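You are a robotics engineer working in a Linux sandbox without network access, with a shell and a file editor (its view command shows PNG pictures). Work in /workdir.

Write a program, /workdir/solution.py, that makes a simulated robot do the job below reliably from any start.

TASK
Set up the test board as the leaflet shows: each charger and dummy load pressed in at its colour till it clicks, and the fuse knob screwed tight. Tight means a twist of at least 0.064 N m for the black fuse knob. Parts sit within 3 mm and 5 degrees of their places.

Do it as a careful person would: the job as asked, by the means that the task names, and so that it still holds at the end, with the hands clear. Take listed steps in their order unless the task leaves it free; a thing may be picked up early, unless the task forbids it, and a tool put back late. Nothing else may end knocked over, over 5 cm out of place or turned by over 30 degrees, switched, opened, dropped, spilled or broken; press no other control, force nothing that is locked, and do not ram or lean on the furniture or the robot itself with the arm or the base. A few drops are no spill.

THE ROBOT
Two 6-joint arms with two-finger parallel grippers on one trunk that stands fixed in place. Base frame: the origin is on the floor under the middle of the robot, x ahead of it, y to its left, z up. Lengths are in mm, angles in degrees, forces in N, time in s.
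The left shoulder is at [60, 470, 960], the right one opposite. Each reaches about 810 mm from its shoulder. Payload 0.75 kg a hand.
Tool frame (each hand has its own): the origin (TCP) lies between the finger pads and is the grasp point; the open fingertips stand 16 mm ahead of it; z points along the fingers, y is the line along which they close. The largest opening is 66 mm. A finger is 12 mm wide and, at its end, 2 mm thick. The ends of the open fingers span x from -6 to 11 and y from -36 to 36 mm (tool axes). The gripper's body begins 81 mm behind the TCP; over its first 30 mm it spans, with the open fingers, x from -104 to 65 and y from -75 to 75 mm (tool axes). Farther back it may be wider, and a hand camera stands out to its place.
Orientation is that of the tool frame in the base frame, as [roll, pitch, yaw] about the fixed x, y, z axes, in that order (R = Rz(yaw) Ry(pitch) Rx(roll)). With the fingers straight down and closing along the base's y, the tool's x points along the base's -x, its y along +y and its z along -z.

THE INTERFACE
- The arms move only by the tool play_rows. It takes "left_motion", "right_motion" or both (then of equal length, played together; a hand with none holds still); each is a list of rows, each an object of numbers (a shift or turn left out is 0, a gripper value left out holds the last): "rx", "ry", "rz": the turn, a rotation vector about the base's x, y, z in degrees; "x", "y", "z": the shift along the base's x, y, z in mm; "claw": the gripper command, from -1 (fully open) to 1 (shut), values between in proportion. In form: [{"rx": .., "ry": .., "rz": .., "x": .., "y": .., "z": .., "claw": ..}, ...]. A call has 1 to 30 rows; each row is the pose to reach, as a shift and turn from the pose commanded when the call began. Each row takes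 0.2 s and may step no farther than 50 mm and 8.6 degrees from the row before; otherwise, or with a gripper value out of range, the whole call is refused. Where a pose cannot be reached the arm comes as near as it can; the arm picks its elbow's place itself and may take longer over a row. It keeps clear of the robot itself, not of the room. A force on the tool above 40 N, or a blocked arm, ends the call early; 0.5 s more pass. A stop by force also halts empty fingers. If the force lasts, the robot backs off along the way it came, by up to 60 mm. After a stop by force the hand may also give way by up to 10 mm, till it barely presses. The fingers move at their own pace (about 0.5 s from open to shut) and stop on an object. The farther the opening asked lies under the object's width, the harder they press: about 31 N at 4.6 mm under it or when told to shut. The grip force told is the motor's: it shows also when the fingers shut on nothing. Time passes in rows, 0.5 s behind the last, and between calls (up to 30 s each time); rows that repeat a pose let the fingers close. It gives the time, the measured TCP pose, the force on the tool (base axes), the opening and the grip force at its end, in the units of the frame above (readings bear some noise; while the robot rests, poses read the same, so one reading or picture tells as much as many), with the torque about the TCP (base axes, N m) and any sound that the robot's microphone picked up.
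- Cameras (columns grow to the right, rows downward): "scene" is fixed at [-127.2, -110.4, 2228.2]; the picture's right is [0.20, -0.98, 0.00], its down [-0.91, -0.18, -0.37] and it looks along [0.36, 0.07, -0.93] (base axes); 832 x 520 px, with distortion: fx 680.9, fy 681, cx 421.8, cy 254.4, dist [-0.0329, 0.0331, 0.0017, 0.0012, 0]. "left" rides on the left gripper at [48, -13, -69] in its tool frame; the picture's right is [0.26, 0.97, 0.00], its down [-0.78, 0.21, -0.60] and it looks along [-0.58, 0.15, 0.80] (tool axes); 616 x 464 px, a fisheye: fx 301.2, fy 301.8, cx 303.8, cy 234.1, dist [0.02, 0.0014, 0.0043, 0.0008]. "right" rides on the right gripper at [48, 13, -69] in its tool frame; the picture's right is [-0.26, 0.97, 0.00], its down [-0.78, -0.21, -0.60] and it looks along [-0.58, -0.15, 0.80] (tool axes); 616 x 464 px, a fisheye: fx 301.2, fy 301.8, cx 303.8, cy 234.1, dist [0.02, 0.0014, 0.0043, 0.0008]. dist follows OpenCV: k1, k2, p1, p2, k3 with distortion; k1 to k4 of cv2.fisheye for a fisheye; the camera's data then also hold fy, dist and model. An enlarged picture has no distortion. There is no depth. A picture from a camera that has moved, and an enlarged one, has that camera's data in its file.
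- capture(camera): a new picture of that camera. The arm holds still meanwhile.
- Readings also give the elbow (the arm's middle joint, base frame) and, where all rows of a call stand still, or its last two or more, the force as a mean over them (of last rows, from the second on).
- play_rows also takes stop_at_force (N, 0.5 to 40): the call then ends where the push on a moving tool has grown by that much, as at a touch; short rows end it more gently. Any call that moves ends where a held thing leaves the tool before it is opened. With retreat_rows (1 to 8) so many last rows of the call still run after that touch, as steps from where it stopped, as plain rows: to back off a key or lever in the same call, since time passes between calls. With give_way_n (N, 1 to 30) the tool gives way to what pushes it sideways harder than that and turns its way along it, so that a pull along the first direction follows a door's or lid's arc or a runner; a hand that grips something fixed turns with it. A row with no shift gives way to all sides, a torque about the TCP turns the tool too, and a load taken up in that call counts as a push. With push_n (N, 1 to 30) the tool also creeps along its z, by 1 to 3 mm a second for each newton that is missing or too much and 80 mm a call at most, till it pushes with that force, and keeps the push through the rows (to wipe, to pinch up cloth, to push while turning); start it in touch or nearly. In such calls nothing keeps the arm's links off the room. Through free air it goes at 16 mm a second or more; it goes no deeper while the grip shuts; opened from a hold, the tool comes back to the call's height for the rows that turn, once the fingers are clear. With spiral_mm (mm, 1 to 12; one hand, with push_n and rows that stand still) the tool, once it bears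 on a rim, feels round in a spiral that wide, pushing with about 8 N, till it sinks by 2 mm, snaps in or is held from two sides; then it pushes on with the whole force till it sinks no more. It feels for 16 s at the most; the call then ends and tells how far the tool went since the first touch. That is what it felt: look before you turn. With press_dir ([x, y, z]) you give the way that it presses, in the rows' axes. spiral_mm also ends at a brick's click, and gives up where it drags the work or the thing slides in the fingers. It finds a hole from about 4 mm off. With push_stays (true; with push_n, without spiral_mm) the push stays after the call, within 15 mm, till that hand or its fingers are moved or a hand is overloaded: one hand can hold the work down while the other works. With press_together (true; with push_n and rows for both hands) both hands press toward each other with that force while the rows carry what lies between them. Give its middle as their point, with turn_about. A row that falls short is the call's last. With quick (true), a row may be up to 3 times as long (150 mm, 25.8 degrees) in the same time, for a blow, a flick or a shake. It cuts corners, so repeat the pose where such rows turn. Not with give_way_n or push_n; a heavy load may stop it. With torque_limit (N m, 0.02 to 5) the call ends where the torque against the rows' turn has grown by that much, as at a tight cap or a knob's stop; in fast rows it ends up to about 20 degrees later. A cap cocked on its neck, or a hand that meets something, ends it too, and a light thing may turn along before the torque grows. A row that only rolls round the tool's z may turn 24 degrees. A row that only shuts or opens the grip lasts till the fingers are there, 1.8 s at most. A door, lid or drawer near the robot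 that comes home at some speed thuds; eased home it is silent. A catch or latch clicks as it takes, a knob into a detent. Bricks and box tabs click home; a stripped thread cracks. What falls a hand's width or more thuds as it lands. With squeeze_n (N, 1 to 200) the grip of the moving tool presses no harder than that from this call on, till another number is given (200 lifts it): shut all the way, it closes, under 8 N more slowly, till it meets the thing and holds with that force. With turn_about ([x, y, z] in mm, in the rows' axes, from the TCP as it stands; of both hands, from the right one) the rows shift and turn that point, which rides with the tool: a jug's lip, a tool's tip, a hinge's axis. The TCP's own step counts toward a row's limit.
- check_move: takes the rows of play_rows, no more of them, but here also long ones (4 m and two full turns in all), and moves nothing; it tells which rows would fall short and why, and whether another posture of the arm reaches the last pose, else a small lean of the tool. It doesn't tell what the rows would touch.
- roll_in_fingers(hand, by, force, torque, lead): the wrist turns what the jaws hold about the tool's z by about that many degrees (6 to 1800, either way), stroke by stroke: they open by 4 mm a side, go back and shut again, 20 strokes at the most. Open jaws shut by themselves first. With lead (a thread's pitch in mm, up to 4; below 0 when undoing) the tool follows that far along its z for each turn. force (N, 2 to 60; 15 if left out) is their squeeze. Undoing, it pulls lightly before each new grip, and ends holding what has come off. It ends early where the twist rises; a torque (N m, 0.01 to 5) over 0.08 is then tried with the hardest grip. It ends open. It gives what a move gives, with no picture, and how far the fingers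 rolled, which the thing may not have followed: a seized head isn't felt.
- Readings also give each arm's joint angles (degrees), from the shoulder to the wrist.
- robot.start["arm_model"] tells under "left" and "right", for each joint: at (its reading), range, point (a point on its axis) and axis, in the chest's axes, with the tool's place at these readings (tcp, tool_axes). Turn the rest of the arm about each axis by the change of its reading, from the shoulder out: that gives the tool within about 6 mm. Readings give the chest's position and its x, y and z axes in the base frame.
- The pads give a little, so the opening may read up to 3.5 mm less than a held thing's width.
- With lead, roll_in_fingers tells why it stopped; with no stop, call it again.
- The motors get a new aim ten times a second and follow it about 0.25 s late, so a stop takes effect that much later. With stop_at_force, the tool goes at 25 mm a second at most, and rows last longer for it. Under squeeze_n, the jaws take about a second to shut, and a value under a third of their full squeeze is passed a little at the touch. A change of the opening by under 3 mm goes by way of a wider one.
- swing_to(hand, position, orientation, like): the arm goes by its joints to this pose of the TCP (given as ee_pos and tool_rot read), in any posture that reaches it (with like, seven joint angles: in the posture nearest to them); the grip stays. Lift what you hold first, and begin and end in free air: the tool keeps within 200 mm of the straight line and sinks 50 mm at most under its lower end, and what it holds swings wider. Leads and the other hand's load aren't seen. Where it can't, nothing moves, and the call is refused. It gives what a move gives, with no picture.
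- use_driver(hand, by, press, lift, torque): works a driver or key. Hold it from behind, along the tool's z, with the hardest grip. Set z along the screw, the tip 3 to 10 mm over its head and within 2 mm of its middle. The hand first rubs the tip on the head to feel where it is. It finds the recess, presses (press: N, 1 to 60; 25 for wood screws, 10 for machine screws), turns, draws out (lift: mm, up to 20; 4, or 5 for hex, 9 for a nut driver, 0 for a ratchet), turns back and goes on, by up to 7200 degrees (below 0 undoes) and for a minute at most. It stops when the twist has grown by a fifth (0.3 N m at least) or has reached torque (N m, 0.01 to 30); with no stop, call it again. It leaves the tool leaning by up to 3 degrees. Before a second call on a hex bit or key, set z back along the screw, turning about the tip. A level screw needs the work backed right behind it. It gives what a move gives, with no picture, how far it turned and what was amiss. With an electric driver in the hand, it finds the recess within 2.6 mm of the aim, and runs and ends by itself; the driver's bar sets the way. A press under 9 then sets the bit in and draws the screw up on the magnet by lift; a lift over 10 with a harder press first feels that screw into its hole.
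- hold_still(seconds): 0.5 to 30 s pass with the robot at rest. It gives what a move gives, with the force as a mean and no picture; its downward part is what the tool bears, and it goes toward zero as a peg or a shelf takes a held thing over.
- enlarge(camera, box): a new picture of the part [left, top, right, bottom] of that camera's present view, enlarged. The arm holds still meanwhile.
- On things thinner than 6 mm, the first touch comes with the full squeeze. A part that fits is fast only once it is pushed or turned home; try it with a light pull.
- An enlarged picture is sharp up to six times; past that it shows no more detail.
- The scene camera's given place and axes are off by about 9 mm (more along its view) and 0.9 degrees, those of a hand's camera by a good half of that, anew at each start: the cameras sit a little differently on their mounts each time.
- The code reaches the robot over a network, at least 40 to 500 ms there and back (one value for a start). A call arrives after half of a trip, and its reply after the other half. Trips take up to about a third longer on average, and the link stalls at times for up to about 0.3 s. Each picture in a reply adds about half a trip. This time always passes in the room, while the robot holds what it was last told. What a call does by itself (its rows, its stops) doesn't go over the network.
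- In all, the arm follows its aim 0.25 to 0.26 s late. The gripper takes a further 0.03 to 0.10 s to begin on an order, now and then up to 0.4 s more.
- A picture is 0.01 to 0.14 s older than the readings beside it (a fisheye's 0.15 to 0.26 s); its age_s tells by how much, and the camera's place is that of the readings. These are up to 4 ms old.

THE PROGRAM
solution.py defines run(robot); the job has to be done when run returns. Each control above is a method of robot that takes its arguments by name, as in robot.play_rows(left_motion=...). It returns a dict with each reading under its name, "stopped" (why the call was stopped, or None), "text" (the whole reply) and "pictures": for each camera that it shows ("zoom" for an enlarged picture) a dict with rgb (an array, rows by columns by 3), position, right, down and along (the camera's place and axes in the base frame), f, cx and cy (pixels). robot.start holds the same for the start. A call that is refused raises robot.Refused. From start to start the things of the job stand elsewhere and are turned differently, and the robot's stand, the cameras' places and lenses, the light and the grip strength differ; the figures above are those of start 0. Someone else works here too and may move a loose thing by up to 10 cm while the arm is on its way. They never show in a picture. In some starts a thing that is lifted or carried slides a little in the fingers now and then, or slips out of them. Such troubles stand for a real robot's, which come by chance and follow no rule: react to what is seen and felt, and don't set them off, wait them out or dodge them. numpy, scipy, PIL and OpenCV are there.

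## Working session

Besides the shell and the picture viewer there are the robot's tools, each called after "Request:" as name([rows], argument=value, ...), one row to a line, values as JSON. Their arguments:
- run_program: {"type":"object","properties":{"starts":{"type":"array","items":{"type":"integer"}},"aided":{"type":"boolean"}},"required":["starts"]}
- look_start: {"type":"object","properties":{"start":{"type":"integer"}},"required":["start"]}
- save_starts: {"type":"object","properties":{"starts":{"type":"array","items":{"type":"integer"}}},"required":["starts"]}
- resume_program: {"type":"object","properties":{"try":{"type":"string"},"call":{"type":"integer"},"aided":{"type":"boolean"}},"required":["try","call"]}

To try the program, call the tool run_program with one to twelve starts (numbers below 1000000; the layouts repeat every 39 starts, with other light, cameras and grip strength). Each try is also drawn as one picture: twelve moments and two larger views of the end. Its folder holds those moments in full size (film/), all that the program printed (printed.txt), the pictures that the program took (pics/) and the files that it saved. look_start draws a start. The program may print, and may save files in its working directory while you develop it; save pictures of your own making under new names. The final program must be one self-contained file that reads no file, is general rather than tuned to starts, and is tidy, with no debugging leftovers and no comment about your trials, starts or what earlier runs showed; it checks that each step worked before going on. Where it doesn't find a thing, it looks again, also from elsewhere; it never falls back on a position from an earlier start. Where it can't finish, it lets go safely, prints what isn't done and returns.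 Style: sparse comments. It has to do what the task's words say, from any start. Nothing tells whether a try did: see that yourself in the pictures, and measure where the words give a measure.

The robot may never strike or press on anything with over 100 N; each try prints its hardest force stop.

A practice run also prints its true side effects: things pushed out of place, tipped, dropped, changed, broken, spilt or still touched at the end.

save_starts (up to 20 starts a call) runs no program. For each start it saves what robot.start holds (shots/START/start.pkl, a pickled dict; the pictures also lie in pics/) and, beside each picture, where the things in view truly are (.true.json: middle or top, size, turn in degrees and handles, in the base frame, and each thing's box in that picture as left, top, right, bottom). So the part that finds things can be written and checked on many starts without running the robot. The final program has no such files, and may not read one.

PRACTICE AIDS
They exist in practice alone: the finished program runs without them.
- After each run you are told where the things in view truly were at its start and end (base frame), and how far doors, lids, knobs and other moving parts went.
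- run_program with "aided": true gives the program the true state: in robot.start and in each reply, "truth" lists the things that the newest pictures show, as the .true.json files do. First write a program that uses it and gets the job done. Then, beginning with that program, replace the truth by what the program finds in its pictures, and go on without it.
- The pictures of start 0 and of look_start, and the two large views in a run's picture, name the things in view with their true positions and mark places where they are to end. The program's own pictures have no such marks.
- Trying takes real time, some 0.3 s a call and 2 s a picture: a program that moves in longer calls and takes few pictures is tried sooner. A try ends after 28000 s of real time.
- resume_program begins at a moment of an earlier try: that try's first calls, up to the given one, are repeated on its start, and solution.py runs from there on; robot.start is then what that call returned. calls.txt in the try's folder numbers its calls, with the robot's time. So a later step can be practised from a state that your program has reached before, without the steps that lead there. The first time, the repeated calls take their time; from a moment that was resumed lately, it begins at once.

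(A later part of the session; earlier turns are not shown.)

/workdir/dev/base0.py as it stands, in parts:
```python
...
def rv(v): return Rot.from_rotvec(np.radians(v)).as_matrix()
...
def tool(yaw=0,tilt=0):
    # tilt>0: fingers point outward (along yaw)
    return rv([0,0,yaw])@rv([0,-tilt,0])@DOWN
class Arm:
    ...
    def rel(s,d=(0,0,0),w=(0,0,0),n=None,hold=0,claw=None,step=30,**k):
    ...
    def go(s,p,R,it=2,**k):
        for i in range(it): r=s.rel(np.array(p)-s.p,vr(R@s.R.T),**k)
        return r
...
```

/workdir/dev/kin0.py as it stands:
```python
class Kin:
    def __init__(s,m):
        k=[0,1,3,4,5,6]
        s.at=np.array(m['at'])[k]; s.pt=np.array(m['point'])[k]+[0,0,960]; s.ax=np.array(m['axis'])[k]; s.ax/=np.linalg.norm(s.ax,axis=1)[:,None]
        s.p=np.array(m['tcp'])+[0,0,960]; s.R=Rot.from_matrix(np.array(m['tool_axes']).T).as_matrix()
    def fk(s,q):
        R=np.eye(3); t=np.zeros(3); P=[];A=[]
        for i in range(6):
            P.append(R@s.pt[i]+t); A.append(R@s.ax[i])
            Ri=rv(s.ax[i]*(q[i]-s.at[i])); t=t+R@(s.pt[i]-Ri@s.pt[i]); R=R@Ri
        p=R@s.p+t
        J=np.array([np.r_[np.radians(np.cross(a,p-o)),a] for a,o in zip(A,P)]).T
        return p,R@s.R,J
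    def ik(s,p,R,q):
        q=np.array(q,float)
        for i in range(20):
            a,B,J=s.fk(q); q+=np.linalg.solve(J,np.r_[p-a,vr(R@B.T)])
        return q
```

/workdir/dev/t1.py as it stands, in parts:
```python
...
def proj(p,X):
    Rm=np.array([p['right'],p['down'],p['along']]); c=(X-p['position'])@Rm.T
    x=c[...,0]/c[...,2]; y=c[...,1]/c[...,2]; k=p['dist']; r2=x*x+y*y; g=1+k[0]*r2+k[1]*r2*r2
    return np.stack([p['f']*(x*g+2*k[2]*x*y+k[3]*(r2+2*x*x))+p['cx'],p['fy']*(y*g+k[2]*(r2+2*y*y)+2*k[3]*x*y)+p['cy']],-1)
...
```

View /workdir/v/a.png

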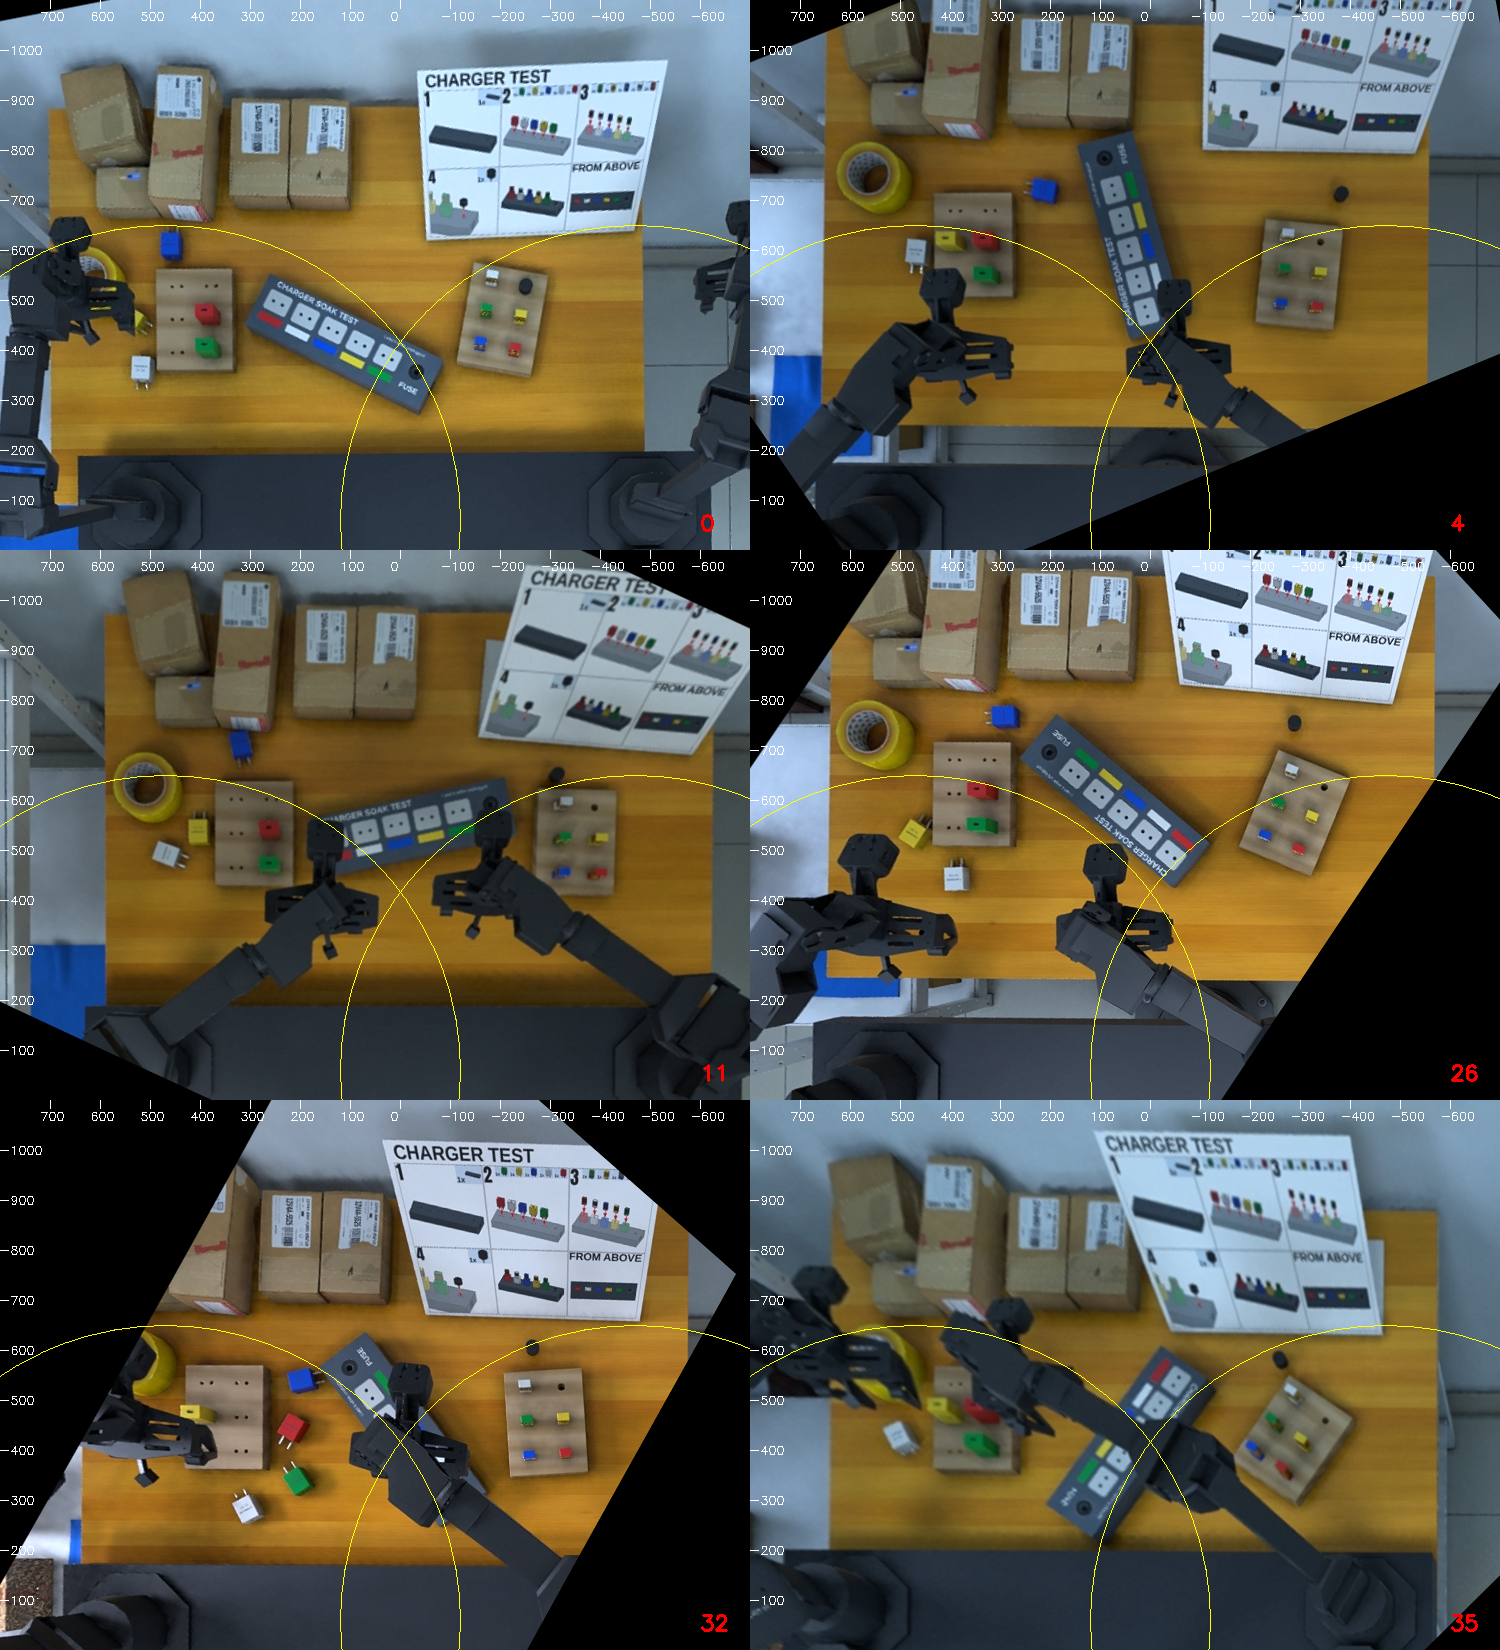

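```bash
cd /workdir/dev; cat > e3.py <<'E'
def run(robot):
    np.set_printoptions(precision=2,suppress=True,linewidth=200)
    T={t['name']:t for t in robot.start['truth']} if isinstance(robot.start['truth'],list) else robot.start['truth']
    b=T['test board']; print(b)
    c=np.array(b['centre'][:2]+[795]); a=np.radians(b['yaw']); ax=np.array([np.cos(a),np.sin(a),0])
    out=[]; rng=np.random.default_rng(1)
    A={s:Arm(robot,s) for s in ('left','right')}
    for s,sg in (('left',1),('right',-1)): A[s].go([300,sg*470,1020],tool(0,0),it=1)
    for s,sg in (('left',1),('right',-1)):
        arm=A[s]; sh=np.array([60,sg*470,0.]); K=Kin(robot.start['arm_model'][s])
        n=0
        while n<14:
            p=c+ax*rng.uniform(-130,130)+[0,0,rng.uniform(60,130)]
            d=p-sh; az=np.degrees(np.arctan2(d[1],d[0]))
            R=tool(az+rng.uniform(-70,70),rng.uniform(-5,40))@rv([0,0,rng.choice([0,0,90,-90])])
            w=p-200*R[:,2]-[60,sg*470,960]
            if np.linalg.norm(w)>585: continue
            n+=1
            arm.go(p,R,it=1); arm.go(p,R,it=1,hold=2)
            z=robot.enlarge(camera=s,box=[110,10,500,400])['pictures']['zoom']
            out.append(dict(side=s,pic=z,p=arm.p,R=arm.R,q=arm.q,cp=arm.cp,cR=arm.cR,f=arm.f,t=arm.log[-1]['t']))
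        arm.go([420,sg*250,950],tool(0,0),it=2)
        for cl in (-1,-.3,.3,1):
            arm.rel(claw=cl,hold=4)
            z=robot.enlarge(camera=s,box=[150,90,460,400])['pictures']['zoom']
            out.append(dict(side=s,pic=z,p=arm.p,R=arm.R,w=arm.w,finger=True))
        arm.go([300,sg*470,1020],tool(0,0),it=1,claw=-1)
    pickle.dump((b,out,robot.start['arm_model'],{s:A[s].log for s in A}),open('log.pkl','wb'))
E
cat base0.py kin0.py e3.py > ../solution.py
```

```text
(no output)
```

Request:
run_program(starts=[0,2,12], aided=true)

```text
start 0: the program ran to its end; ended at 170 s after 108 calls; force stops 0; side effects: none; picture: runs/007_start0/film.png
truly, at the start (base frame, mm): test board middle [406.0, 100.0, 772.0], turned -117.0 degrees; red charger middle [460.0, 366.0, 788.0], turned -90.0 degrees; red dummy load middle [387.0, -234.0, 792.0], turned -101.0 degrees; white charger middle [356.0, 508.0, 762.0], turned 87.0 degrees; white dummy load middle [529.0, -191.0, 792.0], turned -101.0 degrees; blue charger middle [622.0, 448.0, 762.0], turned 88.0 degrees; blue dummy load middle [399.0, -167.0, 792.0], turned -101.0 degrees; yellow charger middle [462.0, 521.0, 762.0], turned 148.0 degrees; yellow dummy load middle [452.0, -246.0, 792.0], turned -101.0 degrees; green charger middle [394.0, 366.0, 788.0], turned -90.0 degrees; green dummy load middle [464.0, -179.0, 792.0], turned -101.0 degrees; black fuse knob middle [517.0, -258.0, 775.0], turned -101.0 degrees; charger block middle [460.0, 400.0, 763.0], turned -90.0 degrees; free end of the full spare tape roll middle [274.0, 790.0, 984.0], turned to 0.0 degrees (shut -10.0, open 178.0); packing tape roll middle [535.0, 604.0, 774.0], turned -77.0 degrees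; full spare tape roll middle [260.0, 850.0, 984.0], turned -90.0 degrees
truly, at the end (base frame, mm): test board middle [406.0, 100.0, 772.0], turned -117.0 degrees; red charger middle [460.0, 366.0, 788.0], turned -90.0 degrees; red dummy load middle [387.0, -234.0, 792.0], turned -101.0 degrees; white charger middle [356.0, 508.0, 762.0], turned 87.0 degrees; white dummy load middle [529.0, -191.0, 792.0], turned -101.0 degrees; blue charger middle [622.0, 448.0, 762.0], turned 88.0 degrees; blue dummy load middle [399.0, -167.0, 792.0], turned -101.0 degrees; yellow charger middle [462.0, 521.0, 762.0], turned 148.0 degrees; yellow dummy load middle [452.0, -246.0, 792.0], turned -101.0 degrees; green charger middle [394.0, 366.0, 788.0], turned -90.0 degrees; green dummy load middle [464.0, -179.0, 792.0], turned -101.0 degrees; black fuse knob middle [517.0, -258.0, 775.0], turned -101.0 degrees; charger block middle [460.0, 400.0, 763.0], turned -90.0 degrees; free end of the full spare tape roll middle [274.0, 790.0, 984.0], turned to 0.0 degrees (shut -10.0, open 178.0); packing tape roll middle [535.0, 604.0, 774.0], turned -77.0 degrees; full spare tape roll middle [260.0, 850.0, 984.0], turned -90.0 degrees
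truly, parts that move: free end of the full spare tape roll turns from -10 (shut) to 178 (open) degrees: 0 at the start, 0 to 0 on the way, 0 at the end; gashed adapter box lid turns from 0 (shut) to 170 (open) degrees: -0 at the start, -0 to -0 on the way, -0 at the end; flat adapter box lid turns from 0 (shut) to 170 (open) degrees: -0 at the start, -0 to -0 on the way, -0 at the end
{'name': 'test board', 'centre': [406.0, 100.0, 772.0], 'size': [380.0, 110.0, 45.0], 'yaw': -117.0, 'tilt': 0, 'foot_top_z': [750.0, 795.0]}

start 2: the program ran to its end; ended at 155 s after 108 calls; force stops 0; side effects: none; picture: runs/007_start2/film.png
truly, at the start (base frame, mm): test board middle [405.0, 38.0, 772.0], turned -131.0 degrees; red charger middle [460.0, 316.0, 788.0], turned -90.0 degrees; red dummy load middle [352.0, -305.0, 792.0], turned -92.0 degrees; white charger middle [394.0, 384.0, 788.0], turned -90.0 degrees; white dummy load middle [486.0, -243.0, 792.0], turned -92.0 degrees; blue charger middle [582.0, 329.0, 772.0], turned -115.0 degrees; blue dummy load middle [354.0, -238.0, 792.0], turned -92.0 degrees; yellow charger middle [442.0, 491.0, 762.0], turned 8.0 degrees; yellow dummy load middle [418.0, -308.0, 792.0], turned -92.0 degrees; green charger middle [394.0, 316.0, 788.0], turned -90.0 degrees; green dummy load middle [420.0, -240.0, 792.0], turned -92.0 degrees; black fuse knob middle [565.0, -347.0, 769.0], turned 133.0 degrees; charger block middle [460.0, 350.0, 763.0], turned -90.0 degrees; packing tape roll middle [550.0, 503.0, 774.0], turned -88.0 degrees; load block middle [419.0, -274.0, 763.0], turned -92.0 degrees; small flat box lid middle [713.0, 481.0, 784.0], turned to -0.0 degrees (shut 0.0, open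 170.0)
truly, at the end (base frame, mm): test board middle [405.0, 38.0, 772.0], turned -131.0 degrees; red charger middle [460.0, 316.0, 788.0], turned -90.0 degrees; red dummy load middle [352.0, -305.0, 792.0], turned -92.0 degrees; white charger middle [394.0, 384.0, 788.0], turned -90.0 degrees; white dummy load middle [486.0, -243.0, 792.0], turned -92.0 degrees; blue charger middle [582.0, 329.0, 772.0], turned -115.0 degrees; blue dummy load middle [354.0, -238.0, 792.0], turned -92.0 degrees; yellow charger middle [442.0, 491.0, 762.0], turned 8.0 degrees; yellow dummy load middle [418.0, -308.0, 792.0], turned -92.0 degrees; green charger middle [394.0, 316.0, 788.0], turned -90.0 degrees; green dummy load middle [420.0, -240.0, 792.0], turned -92.0 degrees; black fuse knob middle [565.0, -347.0, 769.0], turned 133.0 degrees; charger block middle [460.0, 350.0, 763.0], turned -90.0 degrees; full spare tape roll middle [260.0, 800.0, 984.0], turned -90.0 degrees; load block middle [419.0, -274.0, 763.0], turned -92.0 degrees; packing tape roll middle [550.0, 503.0, 774.0], turned -88.0 degrees
truly, parts that move: small flat box lid turns from 0 (shut) to 170 (open) degrees: -0 at the start, -0 to -0 on the way, -0 at the end; free end of the full spare tape roll turns from -10 (shut) to 178 (open) degrees: 0 at the start, 0 to 0 on the way, 0 at the end; gashed adapter box lid turns from 0 (shut) to 170 (open) degrees: -0 at the start, -0 to -0 on the way, -0 at the end; flat adapter box lid turns from 0 (shut) to 170 (open) degrees: -0 at the start, -0 to -0 on the way, -0 at the end
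{'name': 'test board', 'centre': [405.0, 38.0, 772.0], 'size': [380.0, 110.0, 45.0], 'yaw': -131.0, 'tilt': 0, 'foot_top_z': [750.0, 795.0]}

start 12: the program ran to its end; ended at 194 s after 108 calls; force stops 0; side effects: none; picture: runs/007_start12/film.png
truly, at the start (base frame, mm): test board middle [460.0, 79.0, 772.0], turned -174.0 degrees; red charger middle [510.0, 316.0, 788.0], turned -90.0 degrees; red dummy load middle [409.0, -299.0, 792.0], turned -95.0 degrees; white charger middle [444.0, 384.0, 788.0], turned -90.0 degrees; white dummy load middle [546.0, -242.0, 792.0], turned -95.0 degrees; blue charger middle [601.0, 223.0, 762.0], turned -75.0 degrees; blue dummy load middle [415.0, -231.0, 792.0], turned -95.0 degrees; yellow charger middle [510.0, 384.0, 788.0], turned -90.0 degrees; yellow dummy load middle [475.0, -304.0, 792.0], turned -95.0 degrees; green charger middle [355.0, 234.0, 762.0], turned 130.0 degrees; green dummy load middle [481.0, -236.0, 792.0], turned -95.0 degrees; black fuse knob middle [635.0, -170.0, 769.0], turned 93.0 degrees; load block middle [478.0, -270.0, 763.0], turned -95.0 degrees; charger block middle [510.0, 350.0, 763.0], turned -90.0 degrees
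truly, at the end (base frame, mm): test board middle [460.0, 79.0, 772.0], turned -174.0 degrees; red charger middle [510.0, 316.0, 788.0], turned -90.0 degrees; red dummy load middle [409.0, -299.0, 792.0], turned -95.0 degrees; white charger middle [444.0, 384.0, 788.0], turned -90.0 degrees; white dummy load middle [546.0, -242.0, 792.0], turned -95.0 degrees; blue charger middle [601.0, 223.0, 762.0], turned -75.0 degrees; blue dummy load middle [415.0, -231.0, 792.0], turned -95.0 degrees; yellow charger middle [510.0, 384.0, 788.0], turned -90.0 degrees; yellow dummy load middle [475.0, -304.0, 792.0], turned -95.0 degrees; green charger middle [355.0, 234.0, 762.0], turned 130.0 degrees; green dummy load middle [481.0, -236.0, 792.0], turned -95.0 degrees; black fuse knob middle [635.0, -170.0, 769.0], turned 93.0 degrees; free end of the full spare tape roll middle [324.0, 739.0, 984.0], turned to 0.0 degrees (shut -10.0, open 178.0); full spare tape roll middle [310.0, 800.0, 984.0], turned -90.0 degrees; charger block middle [510.0, 350.0, 763.0], turned -90.0 degrees; load block middle [478.0, -270.0, 763.0], turned -95.0 degrees
truly, parts that move: free end of the full spare tape roll turns from -10 (shut) to 178 (open) degrees: 0 at the start, 0 to 0 on the way, 0 at the end; gashed adapter box lid turns from 0 (shut) to 170 (open) degrees: -0 at the start, -0 to -0 on the way, -0 at the end; flat adapter box lid turns from 0 (shut) to 170 (open) degrees: -0 at the start, -0 to -0 on the way, -0 at the end
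{'name': 'test board', 'centre': [460.0, 79.0, 772.0], 'size': [380.0, 110.0, 45.0], 'yaw': -174.0, 'tilt': 0, 'foot_top_z': [750.0, 795.0]}
```

```bash
cd /workdir/dev; cat > t2.py <<'E'
exec(open('base0.py').read())
im=cv2.imread('../runs/004_start0/pics/002_zoom.png')
src=np.float32([(255,34),(694,355),(591,484),(148,152),(243.5,103),(265,119),(311,153),(333,169),(380,204),(402,220),(450,255.5),(472,272),(521,308),(543.5,324.5),(608,372)])
dst=[(-188.5,55),(188.5,55),(188.5,-55),(-188.5,-55)]+[(x+d,11) for x in (-151,-91,-31,29,89) for d in (-9.5,9.5)]+[(151,11)]
dst=np.float32([((x+200)*4,(65-y)*4) for x,y in dst])
H,_=cv2.findHomography(src,dst); o=cv2.warpPerspective(im,H,(1600,520),flags=cv2.INTER_CUBIC)
for x in range(-200,200,10): cv2.line(o,((x+200)*4,0),((x+200)*4,12 if x%50 else 25),(255,255,255))
for y in range(-60,61,10): cv2.line(o,(0,(65-y)*4),(12 if y else 25,(65-y)*4),(255,255,255))
b,out,_,_=pickle.load(open('../runs/007_start0/log.pkl','rb'))
f=[cv2.resize(cv2.convertScaleAbs(x['pic']['rgb'][...,::-1],alpha=2),(400,400),interpolation=cv2.INTER_AREA) for x in out if x.get('finger')][:4]
print([x['w'] for x in out if x.get('finger')])
cv2.imwrite('../v/a.png',np.vstack([o,np.hstack(f)]))
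E
python3 t2.py
```

```text
[66.1, 43.1, 23.0, 0.0, 65.7, 42.9, 22.9, 0.0]
```

View /workdir/v/a.png

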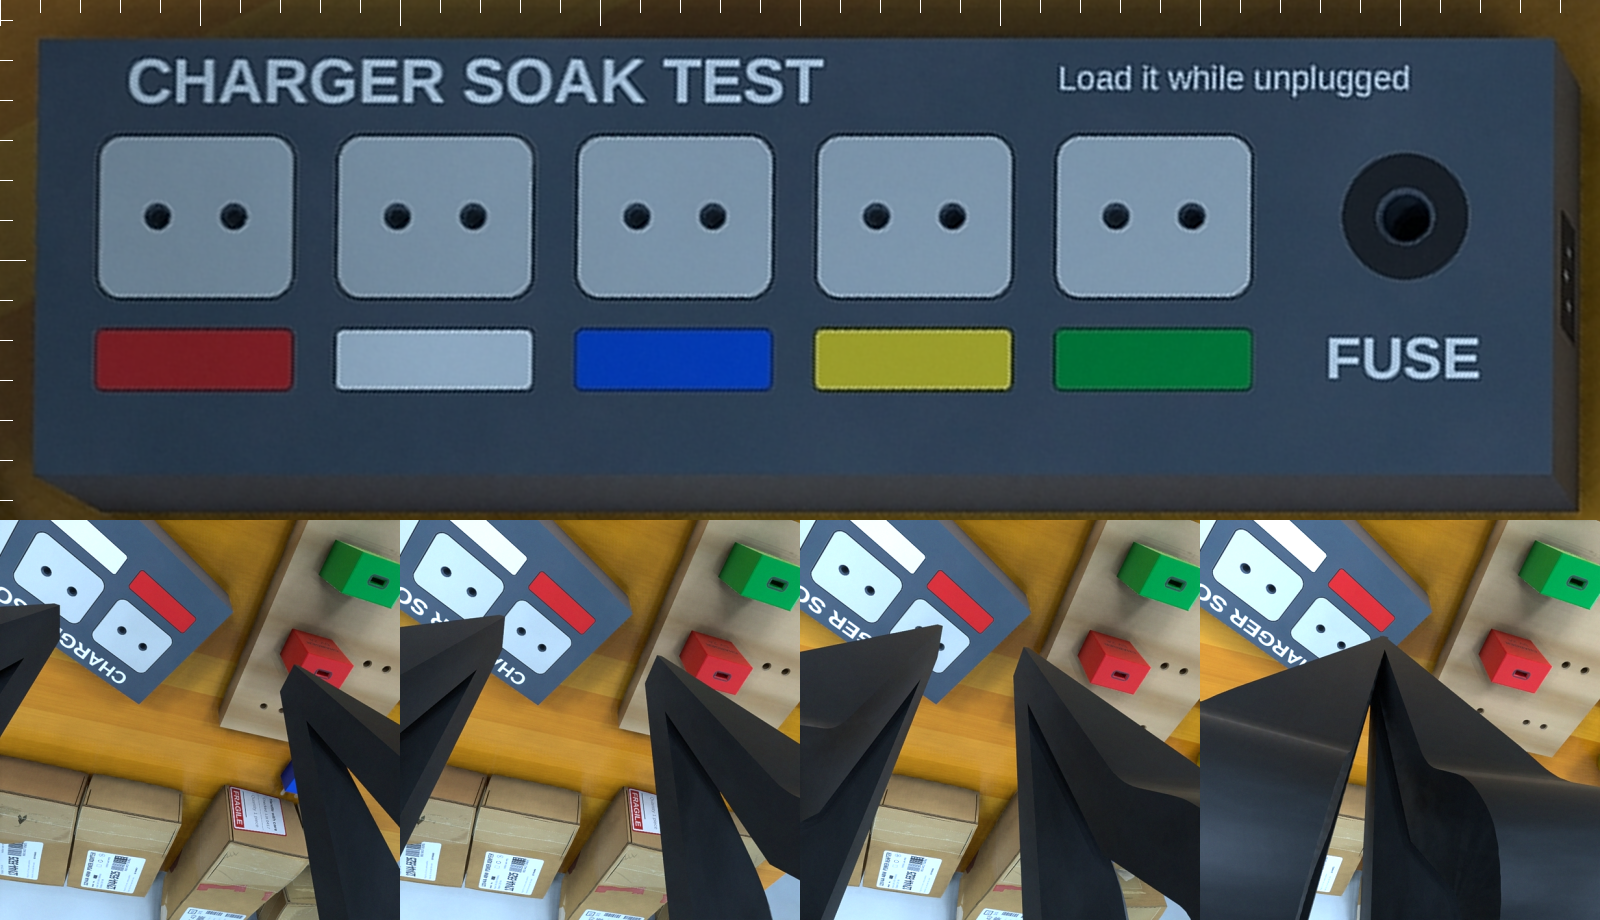

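```bash
mkdir -p /workdir/dev/src; cd /workdir/dev; cat > src/a_geom.py <<'E'
"""Sets up the charger test board: chargers first, then dummy loads, then the fuse knob."""
import itertools

import cv2
import numpy as np
from scipy import ndimage
from scipy.spatial.transform import Rotation

X, Y, Z = np.eye(3)
TABLE = 750.0
COLOURS = ("red", "white", "blue", "yellow", "green")
SIDES = {"left": 1, "right": -1}


class Trouble(Exception):
    """A step did not work and may be tried again."""


# ---------------------------------------------------------------- geometry

def rot(vector):
    return Rotation.from_rotvec(np.radians(vector)).as_matrix()


def rotvec(R):
    return np.degrees(Rotation.from_matrix(R).as_rotvec())


def pose(p=(0, 0, 0), R=np.eye(3)):
    T = np.eye(4)
    T[:3, :3], T[:3, 3] = R, p
    return T


def flat_pose(x, y, z, yaw):
    return pose((x, y, z), rot(Z * yaw))


def inv(T):
    return pose(-T[:3, :3].T @ T[:3, 3], T[:3, :3].T)


def apply(T, points):
    return np.asarray(points, float) @ T[:3, :3].T + T[:3, 3]


def shifted(T, shift):
    return pose(T[:3, 3] + shift, T[:3, :3])


def turned(T, vector, about):
    R = rot(vector)
    return pose(about + R @ (T[:3, 3] - about), R @ T[:3, :3])


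def norm(v):
    return np.linalg.norm(v, axis=-1)


def unit(v):
    return v / np.maximum(norm(v), 1e-9)[..., None]


def heading(v):
    return np.degrees(np.arctan2(v[..., 1], v[..., 0]))


def wrap(angle):
    return (angle + 180) % 360 - 180


def angle_between(a, b):
    return np.degrees(np.arccos(np.clip(unit(a) @ unit(b), -1, 1)))


def turn_onto(a, b):
    """The smallest rotation vector that takes direction a to b."""
    return unit(np.cross(a, b)) * angle_between(a, b)


def gap(A, B):
    """Distance and angle between two poses."""
    return norm(A[:3, 3] - B[:3, 3]), norm(rotvec(A[:3, :3] @ B[:3, :3].T))


def corners(low, high):
    return np.array(list(itertools.product(*zip(low, high))), float)

E
cat > src/b_view.py <<'E'

# ---------------------------------------------------------------- pictures and edge fitting

class View:
    """A picture with its camera; T takes camera coordinates to the base frame."""

    def __init__(self, picture, T=None):
        self.rgb = np.ascontiguousarray(picture["rgb"])
        self.size = np.array(self.rgb.shape[1::-1])
        self.f = np.array([picture["f"], picture.get("fy", picture["f"])], float)
        self.centre = np.array([picture["cx"], picture["cy"]], float)
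        self.dist = picture.get("dist")
        self.fisheye = picture.get("model") == "fisheye"
        axes = np.array([picture["right"], picture["down"], picture["along"]]).T
        self.T = pose(picture["position"], Rotation.from_matrix(axes).as_matrix()) if T is None else T
        self.blurred = {}
        self.hidden = np.zeros(self.rgb.shape[:2], np.uint8)

    @property
    def eye(self):
        return self.T[:3, 3]

    def project(self, points):
        c = (np.asarray(points, float) - self.eye) @ self.T[:3, :3]
        xy = c[..., :2] / np.maximum(c[..., 2:], 1.0)
        if self.dist is not None:
            k, r = self.dist, np.maximum(norm(xy), 1e-9)[..., None]
            if self.fisheye:
                t = np.arctan(r)
                xy = xy / r * t * (1 + k[0] * t ** 2 + k[1] * t ** 4 + k[2] * t ** 6 + k[3] * t ** 8)
            else:
                r = np.minimum(r, 1.2)
                xy = xy * (1 + k[0] * r ** 2 + k[1] * r ** 4 + 2 * (xy @ k[[3, 2]])[..., None]) + r ** 2 * k[[3, 2]]
        return xy * self.f + self.centre

    def on_level(self, pixel, z):
        """Where the ray through a pixel of an enlarged picture meets the height z."""
        ray = self.T[:3, :3] @ np.append((np.asarray(pixel) - self.centre) / self.f, 1)
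        return self.eye + ray * (z - self.eye[2]) / ray[2]

    def scale(self, point):
        """Pixels per millimetre at a point."""
        return self.f[0] / max((point - self.eye) @ self.T[:3, 2], 10)

    def inside(self, pixels, margin=2):
        return np.all((pixels >= margin) & (pixels <= self.size - 1 - margin), axis=-1)

    def image(self, sigma):
        if sigma not in self.blurred:
            self.blurred[sigma] = cv2.GaussianBlur(self.rgb.astype(np.float32), (0, 0), sigma)
        return self.blurred[sigma]

    def outline(self, points):
        return cv2.convexHull(np.clip(self.project(points), -3e4, 3e4).astype(np.float32))[:, 0]

    def mask(self, points):
        """The pixels covered by the convex hull of the points."""
        out = np.zeros_like(self.hidden)
        cv2.fillConvexPoly(out, np.round(self.outline(points) * 8).astype(np.int32), 1, shift=3)
        return out

    def hide(self, points, grow=3):
        if np.min((points - self.eye) @ self.T[:3, 2]) > 2:
            self.hidden |= cv2.dilate(self.mask(points), np.ones((2 * grow + 1,) * 2, np.uint8))

    def free(self, pixels):
        index = np.clip(np.round(pixels).astype(int), 0, self.size - 1)
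        return self.inside(pixels) & (self.hidden[index[..., 1], index[..., 0]] == 0)


def sample(image, pixels):
    pixels = np.asarray(pixels, np.float32)
    return cv2.remap(image, pixels[..., 0], pixels[..., 1], cv2.INTER_LINEAR, borderMode=cv2.BORDER_REPLICATE)


# An edge is an array of rows: point, tangent, sense, group. Seen from outside, the sense is
# +1 where the left of the tangent is brighter, -1 where it is darker, and 0 where either may be.

def edge(points, tangents, sense=0, group=0):
    points = np.asarray(points, float)
    rest = np.broadcast_to([sense, group], (len(points), 2))
    return np.hstack([points, unit(np.broadcast_to(tangents, points.shape).astype(float)), rest])


def line(a, b, step, sense=0, group=0):
    a, b = np.array(a, float), np.array(b, float)
    n = max(2, int(norm(b - a) / step))
    return edge(a + (np.arange(n)[:, None] + 0.5) / n * (b - a), b - a, sense, group)


def circle(centre, radius, n, sense=0, group=0):
    t = np.arange(n) * 2 * np.pi / n
    out = np.stack([np.cos(t), np.sin(t), 0 * t], 1)
    return edge(np.array(centre) + radius * out, np.cross(Z, out), sense, group)


def rectangle(centre, half, corner, step, sense=0, group=0):
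    ends = np.array(centre) + np.array([(-1, -1, 0), (1, -1, 0), (1, 1, 0), (-1, 1, 0)]) * (*half, 0)
    return np.vstack([line(a + unit(b - a) * corner, b - unit(b - a) * corner, step, sense, group)
                      for a, b in zip(ends, np.roll(ends, -1, 0))])


def measure(view, edges, T, reach):
    """Looks across each edge point for the nearest strong step in the picture."""
    points = apply(T, edges[:, :3])
    pixels = view.project(points)
    along = view.project(points + 0.1 * edges[:, 3:6] @ T[:3, :3].T) - pixels
    normals = unit(along)[:, ::-1] * (1, -1)
    seen = view.free(pixels) & (norm(along) > 1e-3) & ((points - view.eye) @ view.T[:3, 2] > 10)
    edges, pixels, normals, along = edges[seen], pixels[seen], normals[seen], unit(along[seen])
    if len(edges) < 3:
        return edges[:0], pixels[:0], normals[:0], np.zeros(0)
    offsets = np.arange(-np.ceil(reach) - 2, np.ceil(reach) + 3)
    across = pixels[:, None] + offsets[:, None] * normals[:, None]
    image = view.image(0.8 if reach < 6 else 1.5)
    profile = sum(sample(image, across + k * along[:, None]) for k in (-1.5, 0, 1.5)) / 3
    step = (profile[:, 2:] - profile[:, :-2]) / 2
    size = norm(step)
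    size = np.where(edges[:, 6:7] * step.sum(2) < 0, 0, size) * view.free(across[:, 1:-1])
    offsets = offsets[1:-1]
    peaks = (size[:, 1:-1] >= size[:, :-2]) & (size[:, 1:-1] > size[:, 2:])
    merit = peaks * np.sqrt(size[:, 1:-1]) * np.exp(-0.5 * (offsets[1:-1] / reach) ** 2)
    i, k = np.arange(len(edges)), merit.argmax(1) + 1
    before, top, after = size[i, k - 1], size[i, k], size[i, k + 1]
    offset = offsets[k] + np.clip(0.5 * (before - after) / np.minimum(before - 2 * top + after, -1e-6), -1, 1)
    strength = np.where(merit.max(1) > 0, top, 0)
    return edges, pixels + offset[:, None] * normals, normals, strength


class Fit:
    """A pose found in pictures, with the share of edge points that agree with it."""

    def __init__(self, T, hits, groups, spread):
        self.T, self.hits, self.groups, self.spread = T, hits, groups, spread
        self.count = int(hits.sum())
        self.share = self.count / max(len(hits), 1)

    def share_of(self, group):
        chosen = self.groups == group
        return self.hits[chosen].mean() if chosen.sum() >= 3 else np.nan


def fit_edges(views, model, T, reaches=(12, 8, 5, 3, 2, 2), sigma=(20, 20, 20, 10, 10, 10), prior=None, axes=np.eye(3)):
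    """Moves the model's pose till its edges lie on those of the pictures.

    model(eye) gives the edges seen from a point of the model's frame. sigma tells how far the pose
    may differ from the prior, as shifts along and turns about the given axes."""
    prior = T if prior is None else prior
    basis = np.kron(np.eye(2), axes.T) / np.array(sigma, float)[:, None]
    for reach in reaches:
        found = [measure(v, model(apply(inv(T), v.eye)), T, reach) for v in views]
        strength = np.concatenate([m[3] for m in found])
        trust = np.clip((strength - 0.8) / 3, 0, 1)
        if len(trust) < 6:
            return Fit(T, np.zeros(1, bool), np.zeros(1), np.full(6, 99.0))
        for width in (1.2, 0.8, 0.6):
            J, miss = [], []
            for view, (edges, targets, normals, _) in zip(views, found):
                points = apply(T, edges[:, :3])
                pixels = view.project(points)
                slope = np.stack([((view.project(points + 0.05 * a) - pixels) * normals).sum(1) for a in np.eye(3)], 1) / 0.05
                J.append(np.hstack([slope, np.radians(np.cross(points - T[:3, 3], slope))]))
                miss.append(((targets - pixels) * normals).sum(1))
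            J, miss = np.vstack(J), np.concatenate(miss)
            weight = trust * np.clip(1 - (miss / (width * reach + 0.4)) ** 2, 0, 1) ** 2 / (0.7 + 0.3 * reach) ** 2
            back = np.r_[prior[:3, 3] - T[:3, 3], rotvec(prior[:3, :3] @ T[:3, :3].T)]
            H = J.T @ (J * weight[:, None]) + basis.T @ basis
            step = np.linalg.solve(H, J.T @ (weight * miss) + basis.T @ basis @ back)
            T = pose(T[:3, 3] + step[:3], rot(step[3:]) @ T[:3, :3])
    hits = (np.abs(miss - J @ step) < 1.3) & (trust > 0.15)
    return Fit(T, hits, np.concatenate([m[0][:, 7] for m in found]), np.sqrt(np.diag(np.linalg.inv(H))))

E
cat > viz.py <<'E'
import cv2, numpy as np
def draw(view, model, T, gain=1.5, im=None, col=(0,255,255)):
    if im is None: im=cv2.convertScaleAbs(view.rgb[...,::-1],alpha=gain)
    e=model(apply(inv(T),view.eye))
    for u in view.project(apply(T,e[:,:3])):
        if view.inside(u): cv2.circle(im,tuple(np.round(u*8).astype(int)),8,col if view.free(u) else (255,0,255),-1,cv2.LINE_AA,3)
    return im
def sheet(ims,cols,name='/workdir/v/a.png',size=None):
    size=size or ims[0].shape[1::-1]
    ims=[i if i.shape[1::-1]==tuple(size) else cv2.resize(i,tuple(size),interpolation=cv2.INTER_AREA) for i in ims]
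    while len(ims)%cols: ims.append(ims[0]*0)
    cv2.imwrite(name,np.vstack([np.hstack(ims[i:i+cols]) for i in range(0,len(ims),cols)]))
E
cat > lib.py <<'E'
import glob,pickle,json,time
for _f in sorted(glob.glob('/workdir/dev/src/*.py')): exec(compile(open(_f).read(),_f,'exec'))
exec(open('/workdir/dev/viz.py').read())
np.set_printoptions(precision=2,suppress=True,linewidth=200)
E
cat > t3.py <<'E'
exec(open('lib.py').read())
SX=[-151+60*i for i in range(5)]
E=[rectangle((0,0,0),(189,55),3,6,0,0),circle((151.5,11,0),16,24,-1,1)]
for i,x in enumerate(SX):
    E+=[rectangle((x,11,0),(24,20),6,3,1,10+i),rectangle((x,-25,0),(24.2,7.4),2.5,3,0,20+i),circle((x-9.5,11,0),3.2,10,-1,30+i),circle((x+9.5,11,0),3.2,10,-1,40+i)]
E=np.vstack(E); model=lambda eye:E
def holes(v):
    g=cv2.GaussianBlur(v.rgb.min(2),(0,0),1)
    return g
res={}
for s in (0,2,12):
    b,out,am,logs=pickle.load(open(f'../runs/007_start{s}/log.pkl','rb'))
    B=flat_pose(*b['centre'][:2],795,b['yaw']); ims=[]; res[s]=[]
    for o in out:
        if o.get('finger'): continue
        v=View(o['pic']); v.hidden=cv2.dilate(cv2.morphologyEx((v.image(1.5).max(2)<.33*np.percentile(v.rgb.max(2),80)).astype(np.uint8),cv2.MORPH_OPEN,np.ones((25,25))),np.ones((7,7)))
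        best=None
        for dx in (-12,0,12):
          for dy in (-12,0,12):
            f=fit_edges([v],model,shifted(B,[dx,dy,0]),reaches=(30,20,12,8,5,3,2,2),sigma=(30,30,15,5,5,5))
            if best is None or f.count>best.count: best=f
        f=best
        Tt=B@inv(f.T)@pose(o['p'],o['R'])
        print(s,o['side'],'n',f.count,'%.2f'%f.share,'dp',Tt[:3,3]-o['p'],'dR',rotvec(Tt[:3,:3]@o['R'].T),'tool',rotvec(o['R'].T@Tt[:3,:3]),o['q'][[0,1,3,4,5,6]].round()) if s==0 or len(ims)%14<4 else 0
        ims.append(draw(v,model,f.T)); res[s].append((o,B,f.T,f.count,f.share,v.hidden))
    if s==0: sheet(ims[:3]+ims[14:17],3,size=(500,500))
pickle.dump(res,open('cal.pkl','wb'))
E
time python3 t3.py
```

```text
0 left n 266 0.90 dp [13.49 -4.04 -0.7 ] dR [-1.01  2.47  1.26] tool [ 1.07 -1.32 -2.41] [ 35.  23.  94.  43.  53. -86.]
0 left n 461 0.99 dp [13.53  3.49 -3.81] dR [0.03 2.39 1.69] tool [ 1.34  1.29 -2.26] [ 43.  21.  93.   7.  48. -18.]
0 left n 330 0.90 dp [10.53  6.65 -3.88] dR [0.   2.34 1.67] tool [ 0.78  2.09 -1.81] [34. 22. 90. -2. 59.  7.]
0 left n 377 0.89 dp [ 8.59  6.79 -4.32] dR [0.68 3.17 1.62] tool [-0.58  2.73 -2.32] [37. 27. 86. 13. 60. 29.]
0 left n 310 0.88 dp [ 7.73  9.78 -3.36] dR [0.42 2.47 1.73] tool [-0.49  2.5  -1.67] [40. 28. 87. -5. 59. 39.]
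0 left n 355 0.95 dp [13.78  8.74 -4.99] dR [0.86 2.35 1.6 ] tool [-0.21  2.49 -1.59] [ 63.  34.  70. -13.  62.  40.]
0 left n 293 0.90 dp [ 5.1  11.61 -3.2 ] dR [1.17 2.94 2.11] tool [-2.88  2.14 -1.26] [ 48.  30.  87. -21.  59.  83.]
0 left n 277 1.00 dp [15.55  8.95 -4.29] dR [0.55 1.94 2.29] tool [-0.82  1.91 -2.24] [ 55.  18. 103. -27.  27.  40.]
0 left n 313 0.87 dp [10.34  5.42 -3.89] dR [-0.08  2.26  1.54] tool [ 1.56  1.67 -1.49] [33. 30. 78.  0. 74. -6.]
0 left n 180 0.94 dp [ 5.66 -4.83  0.52] dR [-0.59  3.5   0.99] tool [-0.59 -2.41 -2.72] [  49.   28.   88.   32.   42. -151.]
0 left n 423 0.96 dp [14.88 -2.43 -4.15] dR [0.97 4.26 1.58] tool [ 4.36  0.19 -1.59] [ 48.  34.  72.  -1.  72. -53.]
0 left n 320 0.90 dp [ 9.79  4.85 -5.83] dR [0.47 2.9  1.46] tool [-0.25  1.75 -2.77] [43. 25. 89. 32. 50. 21.]
0 left n 299 0.93 dp [ 2.69  7.77 -8.82] dR [1.42 3.12 2.54] tool [-3.   -2.86 -1.  ] [ 50.  24. 101. -42.  46. 175.]
0 left n 413 0.92 dp [ 9.25  4.71 -4.54] dR [0.08 2.36 1.53] tool [ 0.95  1.36 -2.27] [37. 34. 82. 27. 63. -1.]
0 right n 340 0.92 dp [3.03 4.59 6.48] dR [ 1.29 -2.93  4.25] tool [-3.13  1.97 -3.83] [ 63.  46.  48. -14.  77. 146.]
0 right n 539 0.95 dp [ 7.69 10.66 -1.33] dR [ 1.25 -2.36  3.12] tool [-0.26 -1.09 -3.95] [50. 36. 68. 24. 66. 20.]
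0 right n 223 0.39 dp [-22.17 -13.54  -1.91] dR [-2.54 -7.46  3.66] tool [ 6.13 -4.   -4.69] [59. 46. 55. -4. 70. 19.]
0 right n 228 0.40 dp [-36.76 -12.05   4.79] dR [-4.5  -8.14  4.06] tool [ 5.26 -1.95 -8.46] [ 60.  34.  77. -11.  36.  18.]
0 right n 197 0.60 dp [-12.28  -1.73  -0.39] dR [ 2.07 -1.54  4.08] tool [ 2.22 -1.16 -4.13] [ 58.  44.  58.   1.  79. -57.]
0 right n 473 0.94 dp [-10.34  13.34   1.41] dR [ 1.32 -3.66  3.72] tool [ 3.31  1.24 -4.05] [ 59.  51.  43.  -2.  74. -82.]
0 right n 412 0.91 dp [-8.6  13.27 -2.06] dR [ 0.93 -4.33  2.64] tool [ 2.67  1.1  -4.27] [ 51.  48.  51.  25.  72. -72.]
0 right n 278 0.90 dp [-9.72  7.37 -0.83] dR [ 1.78 -3.38  3.71] tool [ 1.69  3.22 -3.88] [  58.   51.   48.    2.   79. -124.]
0 right n 309 0.87 dp [-11.74  11.26  -3.53] dR [-0.1  -5.45  3.11] tool [ 2.3   3.26 -4.84] [ 48.  41.  69.  31.  67. -89.]
0 right n 169 0.45 dp [-29.22 -16.3    4.33] dR [-2.63 -6.59  4.92] tool [ 0.78 -5.54 -6.57] [ 67.  41.  69. -35.  51.  68.]
0 right n 590 0.93 dp [ 0.42 18.46  1.03] dR [ 1.12 -3.22  4.3 ] tool [ 2.1  -2.58 -4.36] [58. 44. 59.  0. 76. -2.]
0 right n 574 0.96 dp [-5.2  14.48  4.69] dR [ 0.5  -4.15  3.7 ] tool [ 1.37 -1.09 -5.3 ] [ 52.  25.  90.  26.  38. -47.]
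0 right n 231 0.42 dp [ 9.31 14.2   9.94] dR [-0.57 -3.27  5.5 ] tool [ 3.35 -2.94 -4.63] [ 69.  44.  64. -35.  69.  -0.]
0 right n 352 0.92 dp [-5.7  13.47 -0.16] dR [ 0.95 -3.09  3.74] tool [ 2.38  0.79 -4.26] [ 54.  40.  61.  11.  76. -69.]
2 left n 267 0.92 dp [ 2.18  2.97 10.88] dR [-2.4   2.46  2.42] tool [ 0.02 -2.84 -3.1 ] [ 40.  31.  80.  40.  56. -81.]
2 left n 474 0.98 dp [-1.73 -4.96 11.53] dR [-2.6   2.27  2.42] tool [ 2.23 -1.21 -3.36] [ 48.  30.  78.   5.  53. -17.]
2 left n 342 0.90 dp [ 1.54 -9.23 10.04] dR [-2.45  1.9   2.26] tool [ 2.64  0.27 -2.77] [39. 34. 69. -1. 67.  7.]
2 left n 387 0.96 dp [  7.77 -10.68  12.95] dR [-0.48  3.23  2.9 ] tool [ 0.83  2.38 -3.57] [42. 38. 67. 12. 67. 32.]
2 right n 402 0.91 dp [-1.19  3.59  1.77] dR [ 0.45 -2.01 -0.48] tool [-2.   -0.5   0.46] [ 58.  42.  53.  -3.  81. 122.]
2 right n 353 0.93 dp [1.69 5.08 4.97] dR [ 1.14 -0.59 -0.2 ] tool [-0.75  0.94  0.49] [ 62.  32.  72. -15.  67. 148.]
2 right n 604 0.95 dp [ 5.1  -2.09  1.7 ] dR [ 1.59 -0.29 -0.19] tool [-0.29 -1.6   0.16] [ 57.  40.  65.  -1.  80. -12.]
2 right n 617 0.93 dp [ 1.69 -5.59 -1.73] dR [ 1.45  0.43 -0.27] tool [-1.51 -0.2   0.19] [49. 26. 86. 26. 59. 17.]
12 left n 218 1.00 dp [ 1.23 -9.09 -1.99] dR [ 0.27 -0.47  2.35] tool [-1.8   0.32 -1.58] [ 33.  32.  78.  40.  57. -80.]
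12 left n 379 0.90 dp [  2.05 -10.06  -2.36] dR [ 0.02 -1.33  1.6 ] tool [-1.58 -0.72 -1.14] [ 41.  34.  70.   5.  57. -17.]
12 left n 393 0.94 dp [ 1.82 -9.54 -5.21] dR [ 2.6  -1.41  1.84] tool [-2.61 -1.74 -1.5 ] [37. 50. 44. 11. 78. 34.]
12 left n 554 0.95 dp [  1.15 -11.42  -3.23] dR [ 0.38 -0.94  1.06] tool [-1.04 -0.7  -0.77] [ 60.  20.  93. -14.  53.  43.]
12 right n 596 0.90 dp [ 2.49  0.52 -1.25] dR [ 1.11  2.93 -4.85] tool [-2.26 -0.06  5.31] [55. 50. 42. 22. 76. 26.]
12 right n 425 0.81 dp [ 5.92  1.   -2.39] dR [ 4.31  2.54 -4.85] tool [-1.2 -1.5  6.7] [ 60.  41.  64. -10.  41.  17.]
12 right n 514 0.93 dp [ 5.06 -1.82 -2.97] dR [ 5.01  2.01 -4.47] tool [-1.72  0.46  6.78] [ 66.  49.  54. -32.  57.  62.]
12 right n 327 0.94 dp [ 4.06  3.03 -0.04] dR [ 2.53  2.99 -5.38] tool [ 0.26 -2.39  6.21] [ 57.  36.  72.  23.  45. -41.]
real	1m1.316s
user	0m59.947s
sys	0m1.202s
```

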